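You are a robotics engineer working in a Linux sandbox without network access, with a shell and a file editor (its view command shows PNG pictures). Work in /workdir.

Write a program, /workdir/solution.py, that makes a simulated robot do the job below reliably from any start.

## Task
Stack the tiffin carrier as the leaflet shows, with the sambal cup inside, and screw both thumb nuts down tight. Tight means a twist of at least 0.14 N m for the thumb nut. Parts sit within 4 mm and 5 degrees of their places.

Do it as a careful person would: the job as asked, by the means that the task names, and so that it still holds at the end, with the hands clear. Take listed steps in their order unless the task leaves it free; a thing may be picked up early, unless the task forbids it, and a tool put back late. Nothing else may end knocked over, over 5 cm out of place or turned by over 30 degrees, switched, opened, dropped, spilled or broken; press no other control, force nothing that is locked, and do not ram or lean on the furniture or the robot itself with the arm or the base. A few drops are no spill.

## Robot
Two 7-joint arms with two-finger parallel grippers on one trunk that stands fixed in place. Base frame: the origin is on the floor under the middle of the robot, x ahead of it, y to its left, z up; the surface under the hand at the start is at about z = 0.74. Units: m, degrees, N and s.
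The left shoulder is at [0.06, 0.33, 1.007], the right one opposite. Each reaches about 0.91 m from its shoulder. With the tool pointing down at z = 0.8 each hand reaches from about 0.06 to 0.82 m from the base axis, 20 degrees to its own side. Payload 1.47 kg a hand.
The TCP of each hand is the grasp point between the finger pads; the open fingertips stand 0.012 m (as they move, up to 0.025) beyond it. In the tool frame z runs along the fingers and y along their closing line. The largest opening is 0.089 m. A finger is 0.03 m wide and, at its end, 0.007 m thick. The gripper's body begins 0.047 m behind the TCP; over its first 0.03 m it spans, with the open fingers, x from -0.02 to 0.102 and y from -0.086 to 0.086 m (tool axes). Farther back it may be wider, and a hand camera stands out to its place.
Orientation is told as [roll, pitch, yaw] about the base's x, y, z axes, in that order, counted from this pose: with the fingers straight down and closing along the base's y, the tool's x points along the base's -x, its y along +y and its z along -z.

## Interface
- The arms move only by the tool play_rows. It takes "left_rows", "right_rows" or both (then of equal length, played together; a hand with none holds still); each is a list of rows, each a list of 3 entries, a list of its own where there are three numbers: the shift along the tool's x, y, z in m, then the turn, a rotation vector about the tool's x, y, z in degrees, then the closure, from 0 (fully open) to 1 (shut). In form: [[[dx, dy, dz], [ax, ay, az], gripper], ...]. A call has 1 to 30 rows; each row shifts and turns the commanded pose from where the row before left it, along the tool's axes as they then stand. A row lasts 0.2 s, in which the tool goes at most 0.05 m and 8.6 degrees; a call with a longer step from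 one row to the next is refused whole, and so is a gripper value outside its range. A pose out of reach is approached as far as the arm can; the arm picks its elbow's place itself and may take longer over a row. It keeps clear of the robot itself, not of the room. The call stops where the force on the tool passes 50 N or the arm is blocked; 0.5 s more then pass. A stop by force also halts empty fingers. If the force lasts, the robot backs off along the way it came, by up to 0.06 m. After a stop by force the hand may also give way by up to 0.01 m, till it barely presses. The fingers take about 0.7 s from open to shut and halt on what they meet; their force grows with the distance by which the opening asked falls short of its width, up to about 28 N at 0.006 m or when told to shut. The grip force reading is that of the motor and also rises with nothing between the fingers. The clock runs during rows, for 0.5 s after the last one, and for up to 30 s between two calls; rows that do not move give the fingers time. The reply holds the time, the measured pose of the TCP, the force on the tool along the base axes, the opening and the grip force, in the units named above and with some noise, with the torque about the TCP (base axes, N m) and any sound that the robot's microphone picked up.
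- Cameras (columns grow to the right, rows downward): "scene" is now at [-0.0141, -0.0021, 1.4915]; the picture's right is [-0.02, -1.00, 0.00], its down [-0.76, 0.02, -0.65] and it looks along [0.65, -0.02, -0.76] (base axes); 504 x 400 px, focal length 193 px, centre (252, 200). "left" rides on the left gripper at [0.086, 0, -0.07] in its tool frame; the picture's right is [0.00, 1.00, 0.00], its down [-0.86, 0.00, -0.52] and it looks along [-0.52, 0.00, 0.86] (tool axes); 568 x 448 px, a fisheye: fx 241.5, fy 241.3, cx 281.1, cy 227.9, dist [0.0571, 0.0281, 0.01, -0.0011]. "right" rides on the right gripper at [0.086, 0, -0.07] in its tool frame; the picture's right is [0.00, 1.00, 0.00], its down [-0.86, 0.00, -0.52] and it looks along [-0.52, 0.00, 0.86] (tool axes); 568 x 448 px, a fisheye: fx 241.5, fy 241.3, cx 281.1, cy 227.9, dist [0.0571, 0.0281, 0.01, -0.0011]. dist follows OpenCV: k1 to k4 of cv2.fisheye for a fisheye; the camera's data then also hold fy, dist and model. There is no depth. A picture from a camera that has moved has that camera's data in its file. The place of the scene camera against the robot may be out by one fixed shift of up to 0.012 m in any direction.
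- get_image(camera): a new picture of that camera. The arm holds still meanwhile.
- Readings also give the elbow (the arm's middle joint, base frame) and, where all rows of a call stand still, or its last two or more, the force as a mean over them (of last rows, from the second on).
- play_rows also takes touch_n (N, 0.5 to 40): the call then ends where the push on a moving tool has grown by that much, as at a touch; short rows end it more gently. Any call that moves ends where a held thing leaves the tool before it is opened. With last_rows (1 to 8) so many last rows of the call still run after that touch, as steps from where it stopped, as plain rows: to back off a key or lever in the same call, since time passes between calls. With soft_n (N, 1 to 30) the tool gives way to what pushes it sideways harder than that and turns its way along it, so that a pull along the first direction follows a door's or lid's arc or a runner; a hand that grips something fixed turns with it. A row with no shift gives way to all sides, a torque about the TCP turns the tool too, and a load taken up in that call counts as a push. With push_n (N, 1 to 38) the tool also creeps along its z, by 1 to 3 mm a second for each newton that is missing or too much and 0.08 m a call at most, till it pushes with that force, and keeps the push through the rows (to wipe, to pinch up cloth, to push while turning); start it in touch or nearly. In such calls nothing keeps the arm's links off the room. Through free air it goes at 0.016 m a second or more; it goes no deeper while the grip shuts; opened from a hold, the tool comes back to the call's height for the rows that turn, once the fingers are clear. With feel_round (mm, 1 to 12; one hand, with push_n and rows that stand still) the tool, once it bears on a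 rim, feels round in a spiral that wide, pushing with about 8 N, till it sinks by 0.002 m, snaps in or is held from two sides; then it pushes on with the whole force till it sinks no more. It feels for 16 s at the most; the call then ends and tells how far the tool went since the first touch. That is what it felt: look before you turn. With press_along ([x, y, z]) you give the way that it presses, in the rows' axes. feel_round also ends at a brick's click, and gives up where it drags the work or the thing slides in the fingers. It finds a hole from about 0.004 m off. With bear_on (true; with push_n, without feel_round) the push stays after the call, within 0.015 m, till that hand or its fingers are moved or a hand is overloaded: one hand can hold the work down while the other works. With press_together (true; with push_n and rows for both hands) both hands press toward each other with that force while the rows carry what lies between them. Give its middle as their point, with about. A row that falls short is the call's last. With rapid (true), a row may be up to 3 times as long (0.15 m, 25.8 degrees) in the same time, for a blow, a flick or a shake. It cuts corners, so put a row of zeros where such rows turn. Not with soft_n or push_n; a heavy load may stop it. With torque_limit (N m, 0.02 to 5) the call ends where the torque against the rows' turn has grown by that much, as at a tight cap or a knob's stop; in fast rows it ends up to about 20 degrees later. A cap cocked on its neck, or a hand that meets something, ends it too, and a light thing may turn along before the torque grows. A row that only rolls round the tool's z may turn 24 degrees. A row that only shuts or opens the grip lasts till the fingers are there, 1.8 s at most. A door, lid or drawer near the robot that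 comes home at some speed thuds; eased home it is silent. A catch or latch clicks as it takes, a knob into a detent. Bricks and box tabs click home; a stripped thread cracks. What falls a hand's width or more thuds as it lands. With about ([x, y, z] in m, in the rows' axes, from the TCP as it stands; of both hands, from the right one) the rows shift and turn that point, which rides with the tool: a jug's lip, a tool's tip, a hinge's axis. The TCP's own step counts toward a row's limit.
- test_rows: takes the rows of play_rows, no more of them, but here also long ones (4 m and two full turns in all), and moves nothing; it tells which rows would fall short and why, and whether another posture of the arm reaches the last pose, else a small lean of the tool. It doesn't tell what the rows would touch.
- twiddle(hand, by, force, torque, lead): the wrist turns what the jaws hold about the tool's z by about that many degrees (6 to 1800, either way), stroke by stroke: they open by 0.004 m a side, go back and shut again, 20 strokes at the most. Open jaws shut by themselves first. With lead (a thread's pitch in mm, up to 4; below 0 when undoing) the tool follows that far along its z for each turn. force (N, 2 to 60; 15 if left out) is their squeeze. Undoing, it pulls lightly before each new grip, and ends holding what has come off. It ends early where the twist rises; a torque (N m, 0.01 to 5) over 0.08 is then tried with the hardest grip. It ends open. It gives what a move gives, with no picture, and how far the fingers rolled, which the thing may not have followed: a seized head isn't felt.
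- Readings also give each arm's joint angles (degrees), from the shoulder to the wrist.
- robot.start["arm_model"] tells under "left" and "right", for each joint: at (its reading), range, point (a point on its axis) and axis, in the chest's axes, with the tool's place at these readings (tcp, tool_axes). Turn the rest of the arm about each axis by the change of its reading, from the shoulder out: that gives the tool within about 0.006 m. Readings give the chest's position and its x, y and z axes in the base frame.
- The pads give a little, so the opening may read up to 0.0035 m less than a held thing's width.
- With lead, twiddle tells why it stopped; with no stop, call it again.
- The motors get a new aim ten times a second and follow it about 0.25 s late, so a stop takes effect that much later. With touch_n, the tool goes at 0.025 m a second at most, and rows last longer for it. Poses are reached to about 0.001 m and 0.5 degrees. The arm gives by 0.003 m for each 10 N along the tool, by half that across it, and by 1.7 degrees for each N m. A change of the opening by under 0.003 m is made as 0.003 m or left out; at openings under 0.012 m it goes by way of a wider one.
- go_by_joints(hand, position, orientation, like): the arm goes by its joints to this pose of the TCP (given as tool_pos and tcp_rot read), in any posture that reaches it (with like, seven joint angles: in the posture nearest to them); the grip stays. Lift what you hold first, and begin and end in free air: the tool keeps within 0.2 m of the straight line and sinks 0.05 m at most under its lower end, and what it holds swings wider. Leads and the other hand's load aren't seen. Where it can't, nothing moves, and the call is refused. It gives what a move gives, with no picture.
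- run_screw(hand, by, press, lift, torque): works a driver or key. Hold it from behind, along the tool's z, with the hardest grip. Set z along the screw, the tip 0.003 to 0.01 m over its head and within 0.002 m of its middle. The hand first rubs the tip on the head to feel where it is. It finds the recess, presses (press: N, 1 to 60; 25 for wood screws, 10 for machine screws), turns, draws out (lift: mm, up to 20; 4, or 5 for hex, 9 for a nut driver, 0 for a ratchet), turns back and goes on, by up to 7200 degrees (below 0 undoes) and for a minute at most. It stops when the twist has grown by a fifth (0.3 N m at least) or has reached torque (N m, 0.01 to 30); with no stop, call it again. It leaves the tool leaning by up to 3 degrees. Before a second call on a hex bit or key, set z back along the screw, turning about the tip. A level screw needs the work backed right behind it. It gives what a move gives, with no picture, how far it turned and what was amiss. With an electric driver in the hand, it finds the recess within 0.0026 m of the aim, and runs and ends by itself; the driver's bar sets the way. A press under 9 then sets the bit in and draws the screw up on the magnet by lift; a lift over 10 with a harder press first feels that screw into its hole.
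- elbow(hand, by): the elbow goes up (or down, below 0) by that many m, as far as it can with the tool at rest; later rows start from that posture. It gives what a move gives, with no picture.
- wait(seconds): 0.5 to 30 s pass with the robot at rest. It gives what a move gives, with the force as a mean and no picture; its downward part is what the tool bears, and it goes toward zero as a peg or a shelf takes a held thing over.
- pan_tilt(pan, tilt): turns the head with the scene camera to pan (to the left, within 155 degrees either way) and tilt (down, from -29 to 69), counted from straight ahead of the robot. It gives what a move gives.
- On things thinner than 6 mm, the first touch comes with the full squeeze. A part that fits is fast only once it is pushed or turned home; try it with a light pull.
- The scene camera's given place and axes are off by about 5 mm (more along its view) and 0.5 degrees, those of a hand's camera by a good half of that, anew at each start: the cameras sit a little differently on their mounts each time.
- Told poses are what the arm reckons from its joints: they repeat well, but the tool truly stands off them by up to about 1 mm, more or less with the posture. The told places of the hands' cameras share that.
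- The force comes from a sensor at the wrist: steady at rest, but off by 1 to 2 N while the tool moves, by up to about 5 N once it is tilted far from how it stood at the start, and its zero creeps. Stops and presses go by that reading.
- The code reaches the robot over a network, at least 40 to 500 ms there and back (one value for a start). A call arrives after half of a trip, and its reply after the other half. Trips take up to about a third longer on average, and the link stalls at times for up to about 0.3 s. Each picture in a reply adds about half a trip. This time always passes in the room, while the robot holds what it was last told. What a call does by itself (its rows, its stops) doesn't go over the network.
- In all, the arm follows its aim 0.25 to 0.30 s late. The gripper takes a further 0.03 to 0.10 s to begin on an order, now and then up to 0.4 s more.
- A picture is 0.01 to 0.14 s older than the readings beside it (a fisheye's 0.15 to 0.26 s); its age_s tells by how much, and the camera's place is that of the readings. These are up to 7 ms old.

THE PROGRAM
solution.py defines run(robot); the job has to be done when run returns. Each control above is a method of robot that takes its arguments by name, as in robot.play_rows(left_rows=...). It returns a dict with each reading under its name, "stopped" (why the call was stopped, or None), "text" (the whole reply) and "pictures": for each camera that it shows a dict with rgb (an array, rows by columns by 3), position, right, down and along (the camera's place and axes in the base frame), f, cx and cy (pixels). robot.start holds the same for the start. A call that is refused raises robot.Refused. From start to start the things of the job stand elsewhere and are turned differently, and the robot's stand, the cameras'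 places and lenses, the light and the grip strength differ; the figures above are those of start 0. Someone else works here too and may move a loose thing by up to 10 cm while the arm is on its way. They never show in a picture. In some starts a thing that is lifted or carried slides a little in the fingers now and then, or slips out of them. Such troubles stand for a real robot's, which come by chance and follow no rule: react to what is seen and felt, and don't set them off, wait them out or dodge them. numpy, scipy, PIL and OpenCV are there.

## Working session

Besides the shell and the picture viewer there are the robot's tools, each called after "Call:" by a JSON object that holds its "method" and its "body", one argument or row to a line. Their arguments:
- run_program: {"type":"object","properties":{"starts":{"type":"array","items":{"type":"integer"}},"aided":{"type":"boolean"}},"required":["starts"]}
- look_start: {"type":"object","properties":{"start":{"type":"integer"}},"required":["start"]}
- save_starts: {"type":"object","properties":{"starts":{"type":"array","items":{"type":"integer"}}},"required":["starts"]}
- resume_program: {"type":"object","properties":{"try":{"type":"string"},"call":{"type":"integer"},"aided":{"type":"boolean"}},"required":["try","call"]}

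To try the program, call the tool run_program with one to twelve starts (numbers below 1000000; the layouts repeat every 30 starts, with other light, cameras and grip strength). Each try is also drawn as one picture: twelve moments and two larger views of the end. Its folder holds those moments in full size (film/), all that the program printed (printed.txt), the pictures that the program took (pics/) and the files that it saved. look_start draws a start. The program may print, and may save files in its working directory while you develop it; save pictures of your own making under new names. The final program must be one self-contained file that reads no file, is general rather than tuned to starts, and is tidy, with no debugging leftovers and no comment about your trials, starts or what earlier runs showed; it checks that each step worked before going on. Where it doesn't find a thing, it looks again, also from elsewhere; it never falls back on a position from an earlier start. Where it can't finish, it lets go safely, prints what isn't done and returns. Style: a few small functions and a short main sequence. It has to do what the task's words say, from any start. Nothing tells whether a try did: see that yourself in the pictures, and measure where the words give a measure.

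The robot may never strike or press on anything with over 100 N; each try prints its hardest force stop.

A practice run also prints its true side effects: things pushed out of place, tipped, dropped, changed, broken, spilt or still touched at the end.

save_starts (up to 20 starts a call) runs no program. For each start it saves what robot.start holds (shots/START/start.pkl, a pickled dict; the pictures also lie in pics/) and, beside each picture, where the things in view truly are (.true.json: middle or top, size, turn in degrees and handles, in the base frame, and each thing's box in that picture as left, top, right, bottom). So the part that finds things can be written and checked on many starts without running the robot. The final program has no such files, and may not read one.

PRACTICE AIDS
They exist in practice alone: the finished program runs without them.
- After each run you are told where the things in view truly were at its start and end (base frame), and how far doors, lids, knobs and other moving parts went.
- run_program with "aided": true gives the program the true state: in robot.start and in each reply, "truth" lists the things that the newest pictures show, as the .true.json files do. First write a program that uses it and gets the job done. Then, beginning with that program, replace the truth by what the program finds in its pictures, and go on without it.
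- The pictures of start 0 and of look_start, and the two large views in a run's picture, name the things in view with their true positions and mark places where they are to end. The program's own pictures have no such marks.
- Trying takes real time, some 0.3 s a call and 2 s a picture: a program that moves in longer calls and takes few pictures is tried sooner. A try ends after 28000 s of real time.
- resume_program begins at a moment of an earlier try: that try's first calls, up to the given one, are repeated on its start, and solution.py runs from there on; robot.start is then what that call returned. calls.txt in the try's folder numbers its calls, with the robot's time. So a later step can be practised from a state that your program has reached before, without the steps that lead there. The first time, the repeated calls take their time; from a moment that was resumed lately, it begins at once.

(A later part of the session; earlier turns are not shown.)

```bash
cd /workdir && wc -l src/*.py dev/*.py && cat src/a_geometry.py src/b_vision.py
```

```text
  250 src/a_geometry.py
  158 src/b_vision.py
  109 src/c_arm.py
  126 src/d_find.py
  236 src/e_task.py
   46 dev/base.py
   26 dev/e1.py
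   33 dev/e2.py
   22 dev/e3.py
   31 dev/e4.py
   53 dev/e5.py
   22 dev/e6.py
    8 dev/e7.py
    6 dev/e8.py
   37 dev/e_common.py
   37 dev/harness.py
   23 dev/kin.py
   34 dev/lib.py
   25 dev/m1.py
   22 dev/m2.py
   30 dev/m3.py
   45 dev/m4.py
   14 dev/montage.py
   14 dev/showlog.py
    4 dev/sl.py
   23 dev/t1.py
    4 dev/t2.py
    7 dev/t3.py
   32 dev/t4.py
   27 dev/t5.py
   38 dev/t6.py
   37 dev/t6b.py
   34 dev/t7.py
   16 dev/t8.py
   40 dev/t9.py
   37 dev/tail.py
   16 dev/truth.py
   74 dev/vis.py
 1796 total
"""Stack the tiffin carrier as its leaflet shows and screw both thumb nuts tight.

Each part is found by fitting the edges of its shape to the hand cameras' pictures.
It is measured again in the fingers and then lowered on to its place by touch.
Lengths are in m, angles in degrees, and poses are 4 x 4 matrices in the base frame.
"""
import itertools

import cv2
import numpy as np
from scipy import fft, ndimage
from scipy.spatial.transform import Rotation

TABLE = 0.740
CRUISE = TABLE + 0.285
ROD_X = 0.078
ROD_TOP = 0.2135
FULL_OPENING = 0.0887


# ---------------------------------------------------------------- poses

def shift(x=0.0, y=0.0, z=0.0):
    pose = np.eye(4)
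    pose[:3, 3] = x, y, z
    return pose


def spin(x=0.0, y=0.0, z=0.0):
    pose = np.eye(4)
    pose[:3, :3] = Rotation.from_rotvec([x, y, z], degrees=True).as_matrix()
    return pose


def nudge(step):
    """The pose of a shift (three numbers) and a rotation vector (three more)."""
    return shift(*step[:3]) @ spin(*step[3:])


def step_between(a, b):
    """The shift and rotation vector, in a's axes, that lead from a to b."""
    rel = np.linalg.inv(a) @ b
    return np.r_[rel[:3, 3], Rotation.from_matrix(rel[:3, :3]).as_rotvec(degrees=True)]


def raised(pose, by):
    return shift(z=by) @ pose


def carry(pose, points):
    return points @ pose[:3, :3].T + pose[:3, 3]


def heading(pose):
    return np.degrees(np.arctan2(-pose[0, 1], pose[1, 1]))


def tilt(pose):
    return np.degrees(np.arccos(min(1.0, abs(pose[2, 2]))))


def apart(a, b):
    return np.hypot(*(a[:2, 3] - b[:2, 3]))


def wrap(angle, period=360.0):
    return (angle + period / 2) % period - period / 2


DOWN = spin(y=180)
CAMERA = shift(0.086, 0, -0.07) @ spin(y=-31) @ spin(z=90)


# ---------------------------------------------------------------- shapes
# An edge is a row of short strokes (n x 2 x 3). A shape gives two lists of edges for an eye
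# in its own axes: those with a dark side, which lies to their left, and those of any contrast.

def circle(radius, z, x=0.0):
    count = int(np.clip(2 * np.pi * radius / 0.002, 16, 90))
    angle = np.linspace(0, 2 * np.pi, count, endpoint=False)[:, None] + [-0.01, 0.01]
    return np.stack([x + radius * np.cos(angle), radius * np.sin(angle), z + 0 * angle], -1)


def line(a, b, spacing=0.003):
    a, b = np.array(a), np.array(b)
    count = max(2, round(np.linalg.norm(b - a) / spacing))
    along = (np.arange(count)[:, None] + [0.45, 0.55]) / count
    return a + along[..., None] * (b - a)


def outline(radius, near_z, far_z, eye):
    """A circle whose side towards the eye lies at another height than the rest."""
    edge = circle(radius, far_z)
    middle = edge.mean(1)[:, :2]
    edge[((eye[:2] - middle) * middle).sum(1) > 0, :, 2] = near_z
    return edge


def flanks(a, b, radius, eye, spacing=0.003):
    """The two silhouettes of a round bar."""
    axis = line(a, b, spacing)
    along = np.subtract(b, a) / np.linalg.norm(np.subtract(b, a))
    out = eye - a - np.dot(eye - a, along) * along
    rise = radius / max(np.linalg.norm(out), 1.01 * radius)
    out = out / (np.linalg.norm(out) + 1e-9)
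    side = np.cross(along, out) * np.sqrt(1 - rise ** 2)
    return np.concatenate([axis + radius * (rise * out + side), axis[:, ::-1] + radius * (rise * out - side)])


def frame_edges(eye):
    plain = [circle(0.066, 0.011), circle(0.058, 0.011)]
    for s in (1, -1):
        x = s * ROD_X
        plain += [line((s * 0.09, -0.011, 0.0035), (s * 0.09, 0.011, 0.0035)),
                  flanks((x, 0, 0.02), (x, 0, 0.178), 0.0039, eye, 0.004),
                  flanks((x, 0, 0.194), (x, 0, 0.211), 0.0027, eye, 0.001)]
        plain += [line((s * 0.069, y, 0.0035), (s * 0.089, y, 0.0035)) for y in (0.0115, -0.0115)]
    return [], plain


def tin_edges(eye):
    dark = [outline(0.0624, 0.0558, 0.058, eye), outline(0.0589, 0.058, 0.0554, eye)[:, ::-1]]
    plain = []
    for s in (1, -1):
        ring = circle(0.0098, 0.0536, s * ROD_X)
        plain += [ring[abs(ring[:, 0, 0]) > 0.0705], circle(0.0051, 0.0536, s * ROD_X)]
        plain += [line((s * 0.064, y, 0.0536), (s * 0.069, y, 0.0536), 0.002) for y in (0.0052, -0.0052)]
    return dark, plain


def cup_edges(eye):
    return [], [circle(0.026, 0.034), circle(0.0229, 0.034)]


def lid_edges(eye):
    return [outline(0.0623, 0.007, 0.0095, eye), outline(0.0249, 0.020, 0.0317, eye)], []


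def handle_edges(eye):
    dark = [flanks((-0.025, 0, 0.0426), (0.025, 0, 0.0426), 0.0083, eye)]
    plain = []
    for s in (1, -1):
        plain += [circle(0.004, 0.0043, s * ROD_X),
                  line((s * 0.0908, -0.012, 0.0043), (s * 0.0908, 0.012, 0.0043), 0.002),
                  line((-0.09, s * 0.0128, 0.0043), (0.09, s * 0.0128, 0.0043)),
                  flanks((s * 0.036, 0, 0.012), (s * 0.036, 0, 0.032), 0.0039, eye)]
    return dark, plain


def nut_edges(eye):
    return [outline(0.0138, 0.0055, 0.016, eye), circle(0.0031, 0.016),
            flanks((0, 0, 0.007), (0, 0, 0.015), 0.0138, eye, 0.002)], []


def box(low, high):
    """A convex solid, as planes (normal, offset) that are negative inside."""
    return np.c_[np.r_[np.eye(3), -np.eye(3)], np.r_[np.negative(high), low]]


def drum(radius, low, high, x=0.0):
    angle = np.linspace(0, 2 * np.pi, 24, endpoint=False)
    wall = np.c_[np.cos(angle), np.sin(angle), 0 * angle, -radius - x * np.cos(angle)]
    return np.r_[wall, [[0, 0, 1, -high], [0, 0, -1, low]]]


def fingertips(opening):
    """How far the fingertips stand beyond the TCP."""
    return 0.025 - 0.013 * (opening / FULL_OPENING) ** 2


def gripper_solids(opening):
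    tip, half = fingertips(opening), opening / 2
    solids = [box((-0.04, -0.1, -0.15), (0.04, 0.1, -0.040))]
    for mirror in ([1, 1, 1, 1], [1, -1, 1, 1]):
        solids += [box((-0.017, half, tip - 0.045), (0.017, half + 0.015, tip + 0.002)) * mirror,
                   box((-0.019, half - 0.003, -0.06), (0.019, half + 0.028, tip - 0.036)) * mirror,
                   box((-0.019, half - 0.02, -0.06), (0.019, half + 0.06, tip - 0.052)) * mirror]
    return solids


CAMERA_SOLID = box((0.04, -0.025, -0.13), (0.105, 0.025, -0.045))


def moved(solids, pose):
    return [planes @ np.linalg.inv(pose) for planes in solids]


def distance(solids, points):
    """Roughly the least distance between the solids and the points; negative where they overlap."""
    return min((points @ planes[:, :3].T + planes[:, 3]).max(1).min() for planes in solids)


class Shape:
    """Edges and solids about the middle of a thing's foot; x runs from rod to rod. The fingers hold
    it across width, along its y, with their tips at one of the holds."""

    def __init__(self, edges, solids, radius, is_round, width, holds):
        self.edge_lists, self.solids, self.radius, self.is_round = edges, solids, radius, is_round
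        self.width, self.holds = width, holds
        self.turns = [spin(z=yaw) for yaw in range(0, 360, 30 if is_round else 180)]

    def edges(self, eye=(0, 1e-6, 100.0)):
        """All strokes, and for each whether its left side is dark."""
        dark, plain = self.edge_lists(np.array(eye))
        strokes = np.concatenate(dark + plain)
        return strokes, np.arange(len(strokes)) < sum(map(len, dark))


def pair(radius, low, high):
    return [drum(radius, low, high, x) for x in (ROD_X, -ROD_X)]


FRAME = Shape(frame_edges, [drum(0.065, 0, 0.010), *pair(0.002, 0, 0.212)], 0.09, False,
              0.008, [shift(x, 0, 0.155) @ spin(z=90) for x in (ROD_X, -ROD_X)])
TIN = Shape(tin_edges, [drum(0.0615, 0, 0.055), *pair(0.0105, 0.041, 0.0533)], 0.088, False,
            0.0064, [shift(0, y, 0.028) for y in (0.0605, -0.0605)])
CUP = Shape(cup_edges, [drum(0.024, 0, 0.033)], 0.026, True, 0.0516, [shift(z=0.021)])
LID = Shape(lid_edges, [drum(0.061, 0, 0.0065), drum(0.05, 0, 0.014), drum(0.024, 0, 0.031)], 0.0625, True,
            0.05, [shift(z=0.0225)])
HANDLE = Shape(handle_edges, [box((-0.092, -0.014, 0), (0.092, 0.014, 0.004)),
                              box((-0.04, -0.0058, 0.0368), (0.04, 0.0058, 0.0484))], 0.091, False,
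               0.0167, [shift(z=0.026)])
NUT = Shape(nut_edges, [drum(0.0132, 0.006, 0.0155)], 0.014, True, 0.028, [shift(z=0.006)])


class Thing:
    """In the frame's axes, seat is where it belongs and entry the height from which it is lowered there."""

    def __init__(self, name, shape, seat=(0, 0, 0), entry=0.0, hue=None):
        self.name, self.shape, self.seat, self.entry, self.hue = name, shape, np.array(seat), entry, hue
        self.pose = None

    def solids(self):
        return moved(self.shape.solids, self.pose)

    def points(self):
        return carry(self.pose, self.shape.edges()[0][:, 0])


def assembly(parts):
    """The shape of the frame with these parts in their seats."""
    def edges(eye):
        dark, plain = frame_edges(eye)
        for part in parts:
            more_dark, more_plain = part.shape.edge_lists(eye - part.seat)
            dark, plain = dark + [e + part.seat for e in more_dark], plain + [e + part.seat for e in more_plain]
        return dark, plain

    solids = FRAME.solids + [planes for part in parts for planes in moved(part.shape.solids, shift(*part.seat))]
    return Shape(edges, solids, FRAME.radius, False, FRAME.width, FRAME.holds)

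# ---------------------------------------------------------------- seeing

def sample(image, spots):
    flat = spots.reshape(-1, spots.shape[-2], 2).astype(np.float32)
    return cv2.remap(image, flat, None, cv2.INTER_LINEAR).reshape(spots.shape[:-1] + image.shape[2:])


def grain(image):
    """For each pixel a complex number: twice the angle of its edge's normal, sized 0 to 1 by clearness."""
    across, down = (cv2.Sobel(image, -1, *order) / 8 for order in ((1, 0), (0, 1)))
    doubled = ((across + 1j * down) ** 2).sum(2)
    energy = (across ** 2 + down ** 2).sum(2)
    floor = 4 + 3 * np.percentile(energy[energy > 0], 30) if energy.any() else 1
    return ndimage.gaussian_filter(doubled, 0.8) / (ndimage.gaussian_filter(energy, 0.8) + floor)


class View:
    """A picture of a hand's fisheye camera; mount is the correction of the camera's told place."""

    def __init__(self, picture, tool, opening, mount):
        self.picture, self.told, self.mount = picture, tool @ CAMERA, mount
        self.blockers = moved(gripper_solids(opening), tool)
        self.image = cv2.GaussianBlur(picture["rgb"].astype(np.float32), (0, 0), 0.7)
        self.grain = grain(self.image)

    def camera(self):
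        return self.told @ nudge(self.mount)

    def project(self, points, camera=None):
        lens = self.picture
        x, y, z = np.moveaxis(carry(np.linalg.inv(self.camera() if camera is None else camera), points), -1, 0)
        radius = np.hypot(x, y) + 1e-12
        angle = np.minimum(np.arctan2(radius, z), 1.6)
        scale = angle * np.polyval([*lens["dist"][::-1], 1], angle ** 2) / radius
        return np.stack([lens["f"] * scale * x + lens["cx"], lens["fy"] * scale * y + lens["cy"]], -1)

    def shows(self, points, solids=()):
        """Which of the points lie in the picture with nothing in front of them."""
        spots, (rows, columns) = self.project(points), self.image.shape[:2]
        off = abs(spots - [columns / 2, rows / 2])
        seen = (off < [columns / 2 - 5, rows / 2 - 5]).all(-1) & (np.hypot(off[..., 0], off[..., 1]) < 0.48 * columns)
        for planes in [*self.blockers, *solids]:
            here, there = points @ planes[:, :3].T + planes[:, 3], planes @ self.camera()[:, 3]
            crossing = here / np.where(here == there, 1e-12, here - there)
            enters = np.where(here >= there, crossing, 0).max(-1, initial=0)
            leaves = np.where(here < there, crossing, 1).min(-1, initial=1)
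            seen &= enters >= leaves
        return seen

    def edges_of(self, shape, pose, solids):
        """The shape's visible strokes, their dark flags, their pixels and their unit normals."""
        strokes, dark = shape.edges((np.linalg.inv(pose) @ self.camera())[:3, 3])
        seen = self.shows(carry(pose, strokes.mean(1)), moved(shape.solids, pose) + list(solids))
        ends = self.project(carry(pose, strokes[seen]))
        along = ends[:, 1] - ends[:, 0]
        normals = along[:, ::-1] * [-1, 1] / (np.linalg.norm(along, axis=1)[:, None] + 1e-12)
        return strokes[seen].mean(1), dark[seen], ends.mean(1), normals

    def snap(self, spots, normals, dark, width):
        """How far along its normal each spot's best edge lies, and how much to trust it."""
        steps = np.arange(-width - 1.5, width + 1.6, 0.5)
        beside = np.arange(-1, 2)[:, None, None, None] * (normals[:, ::-1] * [-1, 1])[:, None]
        profile = sample(self.image, spots[:, None] + steps[:, None] * normals[:, None] + beside).mean(0)
        slope = profile[:, 2:] - profile[:, :-2]
        strength = np.where(dark[:, None], slope.sum(2) / 3 ** 0.5, np.linalg.norm(slope, axis=2))
        before, at, after = strength[:, :-2], strength[:, 1:-1], strength[:, 2:]
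        peaks = np.where((at >= before) & (at >= after) & (at > 3), at, 0)
        best = np.arange(len(spots)), np.argmax(np.sqrt(peaks) * np.exp(-(steps[2:-2] / width) ** 2), 1)
        bend = np.minimum(before[best] - 2 * at[best] + after[best], -1e-6)
        offset = steps[2:-2][best[1]] + np.clip((before[best] - after[best]) / bend / 4, -0.25, 0.25)
        return offset, peaks[best] ** 2 / (peaks[best] ** 2 + 80)

    def plan(self, centre, z, cells, cell):
        """The points of a square patch of the level plane z, and the picture's colours there."""
        offsets = (np.arange(cells) - cells // 2) * cell
        points = np.stack(np.broadcast_arrays(centre[0] + offsets, centre[1] + offsets[:, None], z), -1)
        return points, sample(self.image, self.project(points))


def fit(shape, pose, views, spread, widths=(6, 4, 3, 2, 1.5), solids=(), mount_spread=(0,) * 6):
    """The pose that lays the shape's edges on those of the views. spread says how far it may be out,
    as a step in its own axes. With mount_spread the views' shared mount is corrected too."""
    spread = np.r_[spread, mount_spread].astype(float)
    free, amount = np.flatnonzero(spread), np.zeros(12)
    mount, first_mount = views[0].mount, views[0].mount.copy()
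    for width in widths:
        found = []
        for view in views:
            points, dark, spots, normals = view.edges_of(shape, pose @ nudge(amount[:6] * spread[:6]), solids)
            if len(points):
                offset, trust = view.snap(spots, normals, dark, width)
                found.append((view, points, spots + offset[:, None] * normals, normals, trust))
        if not found:
            break

        def misses(values):
            body, camera = pose @ nudge(values[:6]), nudge(first_mount + values[6:])
            return np.concatenate([((view.project(carry(body, points), view.told @ camera) - aims) * normals).sum(1)
                                   for view, points, aims, normals, _ in found])

        miss = misses(amount * spread)
        slopes = np.stack([misses((amount + 1e-3 * np.eye(12)[i]) * spread) - miss for i in free], 1) / 1e-3
        trust, change = np.concatenate([entry[4] for entry in found]), np.zeros(len(free))
        for _ in range(4):
            weighted = slopes.T * trust / (1 + (3 * (miss + slopes @ change) / width) ** 2) / (width / 1.5) ** 2
            change = -np.linalg.solve(weighted @ slopes + np.eye(len(free)), weighted @ miss + amount[free])
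        amount[free] += change
        mount[:] = first_mount + amount[6:] * spread[6:]
    return pose @ nudge(amount[:6] * spread[:6])


def match(shape, pose, views, solids=()):
    """How well the views show the shape at this pose: near 1 for a clear fit, near 0 for none."""
    marks = []
    for view in views:
        _, dark, spots, normals = view.edges_of(shape, pose, solids)
        if len(spots):
            column, row = np.round(spots).astype(int).T
            agree = (view.grain[row, column] * (normals @ [1, -1j]) ** 2).real
            offset, trust = view.snap(spots, normals, dark, 2)
            marks.extend(np.where((abs(offset) < 1.2) & (trust > 0), agree, np.minimum(agree, 0)))
    return sum(marks) / max(len(marks), 40)


def candidates(shape, view, centre, reach, z, count=5, cell=0.0015):
    """The upright poses at height z, within reach of centre, where the shape's level edges fit best."""
    strokes, _ = shape.edges()
    strokes = strokes[abs(strokes[:, 0, 2] - strokes[:, 1, 2]) < 1e-9]
    heights = np.round(strokes[:, 0, 2] / 0.006)
    cells = fft.next_fast_len(int(2 * (reach + shape.radius) / cell))
    layers = []
    for height in np.unique(heights):
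        points, colours = view.plan(centre, z + strokes[heights == height, 0, 2].mean(), cells, cell)
        seen = cv2.resize(view.shows(points[::4, ::4]).astype(np.float32), (cells, cells))
        layers.append((strokes[heights == height] @ [1, 1j, 0] / cell, fft.fft2(grain(colours) * seen)))
    yaws = [0] if shape.is_round else np.arange(0, 180, 3)
    scores = []
    for yaw in yaws:
        spectrum = 0
        for ends, layer in layers:
            ends = ends * np.exp(1j * np.radians(yaw))
            middle, along = np.round(ends.mean(1)), ends[:, 1] - ends[:, 0]
            stencil = np.zeros((cells, cells), np.complex64)
            np.add.at(stencil, (middle.imag.astype(int), middle.real.astype(int)), -(along / abs(along)) ** 2)
            spectrum = spectrum + layer * fft.fft2(stencil).conj()
        scores.append(fft.ifft2(spectrum).real)
    best = np.max(scores, 0) * (abs(points[..., :2] - centre[:2]).max(-1) < reach)
    tops = np.argwhere((best == ndimage.maximum_filter(best, 15)) & (best > 0.2 * len(strokes)))
    tops = sorted(map(tuple, tops), key=lambda top: -best[top])[:count]
    return [shift(*points[top][:2], z) @ spin(z=yaws[np.argmax([s[top] for s in scores])]) for top in tops]


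def colours_on(view, pose, strokes, solids=()):
    points = carry(pose, np.concatenate(strokes)[:, 0])
    points = points[view.shows(points, solids)]
    return sample(view.image, view.project(points)[None])[0] if len(points) else np.zeros((0, 3), np.float32)
```

```bash
cd /workdir && cat src/c_arm.py src/d_find.py
```

```text
# ---------------------------------------------------------------- moving

class Failed(Exception):
    """A step that did not work."""


class Lost(Failed):
    def __init__(self, thing):
        super().__init__(f"the {thing.name} is not where it was seen")
        self.thing = thing


class Arm:
    def __init__(self, robot, side):
        self.robot, self.side, self.reading = robot, side, robot.start
        self.sign = 1 if side == "left" else -1
        self.shoulder = np.array([0.06, 0.33 * self.sign, 1.007])
        self.mount, self.closure, self.load = np.zeros(6), 0.0, None

    def read(self, name):
        return np.array(self.reading[f"{self.side}_{name}"])

    def pose(self):
        pose = shift(*self.read("tool_pos"))
        pose[:3, :3] = Rotation.from_euler("xyz", self.read("tcp_rot"), degrees=True).as_matrix()
        return pose @ DOWN

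    def wrist(self, pose):
        return carry(pose, np.array([0, 0, -0.2468])) - self.shoulder

    def bearing(self, pose):
        return np.degrees(np.arctan2(*self.wrist(pose)[1::-1]))

    def twist(self, pose):
        """How far the last joint stands from its middle, where the camera is on the far side."""
        return wrap(heading(pose) - self.bearing(pose) - 180)

    def slack(self, pose):
        """How much farther the arm could reach."""
        x, y, z = self.wrist(pose)
        return 0.649 - np.hypot(np.hypot(x, y) - 0.076, z)

    def within_reach(self, pose):
        while self.slack(pose) < 0.004:
            pose = spin(z=self.bearing(pose)) @ shift(x=-0.003) @ spin(z=-self.bearing(pose)) @ pose
        return pose

    def over(self, point, twist=0):
        """The pose with the fingers straight down at this point."""
        return shift(*point) @ spin(z=self.bearing(shift(*point) @ DOWN) + 180 + twist) @ DOWN

    def play(self, steps, **options):
        """Plays the steps as rows and tells whether they all ran."""
        rows = [[list(step[:3]), list(step[3:]), self.closure] for step in np.array(steps, float).tolist()]
        for first in range(0, len(rows), 30):
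            self.reading = self.robot.play_rows(**{f"{self.side}_rows": rows[first:first + 30]}, **options)
            if self.reading["stopped"]:
                return False
        return True

    def go(self, goal, stride=0.04, **options):
        """A straight move that turns the way round which the last joint has room for."""
        start = self.pose()
        turn = wrap(heading(goal) - heading(start))
        ahead = self.sign * self.read("joint angles")[6] + turn - self.bearing(goal) + self.bearing(start)
        turn += 360 * round((self.twist(goal) - ahead) / 360)
        way, lean = goal[:3, 3] - start[:3, 3], step_between(spin(z=turn) @ start, goal)[3:]
        count = int(max(np.linalg.norm(way) / stride, (abs(turn) + np.linalg.norm(lean)) / 8)) + 1
        poses = [spin(z=turn * t) @ start @ spin(*lean * t) for t in np.linspace(0, 1, count + 1)]
        for index, pose in enumerate(poses):
            pose[:3, 3] = start[:3, 3] + way * index / count
        return self.play([step_between(a, b) for a, b in zip(poses, poses[1:])], **options)

    def move(self, goal):
        if not self.go(goal):
            raise Failed(self.reading["stopped"])

    def travel(self, goal):
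        """Up, across at a height that clears the carrier, and down."""
        for pose in [raised(end, max(0, CRUISE - end[2, 3])) for end in (self.pose(), goal)] + [goal]:
            pose = self.within_reach(pose)
            if abs(step_between(self.pose(), pose) / ([0.003] * 3 + [1] * 3)).max() > 1:
                self.move(pose)

    def feel_down(self, goal):
        """Moves slowly towards goal and tells whether something was touched on the way."""
        return not self.go(goal, stride=0.005, touch_n=4)

    def rest(self):
        self.reading = self.robot.wait(seconds=0.5)

    def trim(self, goal):
        """Takes out what a move has left, in the whole millimetres and half degrees that the arm goes by."""
        self.rest()
        now = self.pose()
        way = np.round(goal[:3, 3] - now[:3, 3], 3)
        turn = np.round(2 * now[:3, :3] @ step_between(now, goal)[3:]) / 2
        if way.any() or turn.any():
            self.play([np.r_[way @ now[:3, :3], turn @ now[:3, :3]]])

    def grip(self, opening):
        self.closure = float(np.clip(1 - opening / FULL_OPENING, 0, 1))
        self.play([np.zeros(6)])

    def look(self):
        self.rest()
        picture = self.robot.get_image(camera=self.side)["pictures"][self.side]
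        return View(picture, self.pose(), self.read("opening"), self.mount)

# ---------------------------------------------------------------- finding

CLEAR = 0.42
LOOKOUTS = [(0.50, 0.20, 0), (0.52, 0.40, 0), (0.68, 0.30, -70), (0.66, 0.10, 70), (0.40, 0.30, 0)]


class Bench:
    """The arms, the things, and the parts that are on the frame so far."""

    def __init__(self, robot):
        self.arms = [Arm(robot, "left"), Arm(robot, "right")]
        self.frame = Thing("frame", FRAME)
        self.parts = [Thing("green tin", TIN, (0, 0, 0.005), 0.178, hue=140),
                      Thing("yellow tin", TIN, (0, 0, 0.057), 0.178, hue=45),
                      Thing("red tin", TIN, (0, 0, 0.109), 0.178, hue=8),
                      Thing("sambal cup", CUP, (0, 0, 0.118), 0.175),
                      Thing("lid", LID, (0, 0, 0.161), 0.185),
                      Thing("handle", HANDLE, (0, 0, 0.1927), 0.220)]
        self.nuts = [Thing("first thumb nut", NUT, (ROD_X, 0, 0.204), 0.219),
                     Thing("second thumb nut", NUT, (-ROD_X, 0, 0.204), 0.219)]
        self.stacked, self.last_arm = [], None

    def loose(self):
        return [thing for thing in self.parts + self.nuts if thing not in self.stacked]

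    def others(self, thing):
        return [other for other in [self.frame] + self.loose() if other is not thing and other.pose is not None]

    def seat(self, part):
        return self.frame.pose @ shift(*part.seat)

    def arm_for(self, thing):
        return self.arms[int(thing.pose[1, 3] < self.frame.pose[1, 3])]

    def make_way(self, arm):
        """Parks the other arm."""
        for other in self.arms:
            if other is not arm:
                other.travel(other.over((0.36, 0.36 * other.sign, CRUISE + 0.025), -60 * other.sign))


def colour_fits(thing, view, pose, solids):
    if thing.shape is NUT:
        top, around = (colours_on(view, pose, [circle(*place)], solids) for place in ((0.009, 0.016), (0.028, 0)))
        return len(top) > 0 and len(around) > 0 and np.median(top) < 0.7 * np.median(around)
    if thing.hue is None:
        return True
    wall = [circle(0.0618, z) for z in (0.02, 0.028, 0.036, 0.044)]
    colours = colours_on(view, pose, wall, solids + moved(TIN.solids, pose))
    hues = np.angle(colours @ np.exp(2j * np.pi * np.arange(3) / 3), deg=True)
    off = abs(wrap(hues[np.ptp(colours, axis=1) > 0.5 * colours.max(1, initial=0)] - thing.hue))
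    return len(off) >= 15 and np.median(off) < (50 if thing.hue > 90 else 18)


def recognise(bench, thing, view, centre, reach):
    """Takes the thing's pose from the view, if it shows clearly within reach of centre."""
    shape, others = thing.shape, bench.others(thing)
    solids, found = [planes for other in others for planes in other.solids()], []
    spread = [0.004, 0.004, 0.002, 0, 0, 0 if shape.is_round else 3]
    for pose in candidates(shape, view, np.array(centre), reach, TABLE + 0.003 * (thing is not bench.frame)):
        pose = fit(shape, pose, [view], spread, solids=solids)
        if all(apart(pose, other.pose) > 0.02 for other in others) and colour_fits(thing, view, pose, solids):
            found.append((match(shape, pose, [view], solids), pose))
    score, pose = max(found, key=lambda entry: entry[0], default=(0, None))
    if score > CLEAR:
        if thing.pose is not None and abs(wrap(heading(pose) - heading(thing.pose))) > 90:
            pose = pose @ spin(z=180)
        thing.pose = pose
    return score > CLEAR


def search(bench, things):
    """Looks down from one place after another until all the things are found."""
    known = [thing.pose[1, 3] for thing in things if thing.pose is not None]
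    arms = bench.arms[::-1] if known and np.mean(known) < 0 else bench.arms
    for x, y, twist in LOOKOUTS:
        for arm in arms:
            bench.make_way(arm)
            eye = arm.over((x, y * arm.sign, TABLE + 0.39), twist * arm.sign)
            arm.travel(eye @ spin(y=31) @ shift(*-CAMERA[:3, 3]))
            arm.grip(FULL_OPENING)
            view = arm.look()
            things = [thing for thing in things if not recognise(bench, thing, view, (x + 0.1, y * arm.sign), 0.33)]
            if not things:
                return
    raise Failed("cannot find the " + ", ".join(thing.name for thing in things))


def look_round(bench, arm, twists):
    bench.make_way(arm)
    if abs(wrap(twists[-1] - arm.twist(arm.pose()))) < abs(wrap(twists[0] - arm.twist(arm.pose()))):
        twists = twists[::-1]
    views = []
    for twist in twists:
        pose = arm.within_reach(arm.over((*bench.frame.pose[:2, 3], TABLE + 0.27), twist))
        (arm.move if views else arm.travel)(pose)
        views.append(arm.look())
    return views


def calibrate(bench, arm):
    """Works out how the camera really sits on the hand, from three views of the frame."""
    frame, views, places = bench.frame, look_round(bench, arm, (-90, 0, 90)), []
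    for view in views:
        if not recognise(bench, frame, view, frame.pose[:2, 3], 0.04):
            raise Lost(frame)
        places.append(fit(frame.shape, frame.pose, [view], [0.005, 0.005, 0.006, 0, 0, 3])[:3, 3] - [0, 0, TABLE])
    causes = np.concatenate([np.c_[np.eye(3)[:, :2], -view.camera()[:3, :3]] for view in views])
    x, y, *offset = np.linalg.lstsq(causes, np.concatenate(places), rcond=None)[0]
    arm.mount[:3] += offset
    frame.pose = fit(frame.shape, shift(x, y, TABLE) @ spin(z=heading(frame.pose)), views,
                     [0.004, 0.004, 0.0005, 0, 0, 2], (10, 8, 6, 5, 4, 3, 2, 1.5), mount_spread=[0.003] * 3 + [0.5] * 3)
    if match(frame.shape, frame.pose, views) < CLEAR:
        arm.mount[:] = 0
        raise Failed("the views of the frame do not agree")


def inspect(bench, arm):
    """Measures the carrier, first as a whole and then by its rods, and returns the views."""
    frame, views = bench.frame, look_round(bench, arm, (-45, 45))
    pose = fit(frame.shape, frame.pose, views, [0.005, 0.005, 0, 0, 0, 3], (12, 9, 6, 4, 3, 2))
    if match(frame.shape, pose, views) < 0.8 * CLEAR:
        raise Lost(frame)
    frame.pose = fit(FRAME, pose, views, [0.001, 0.001, 0, 0, 0, 0.7], (3, 2, 1.5, 1.5), moved(frame.shape.solids, pose))
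    return views
```

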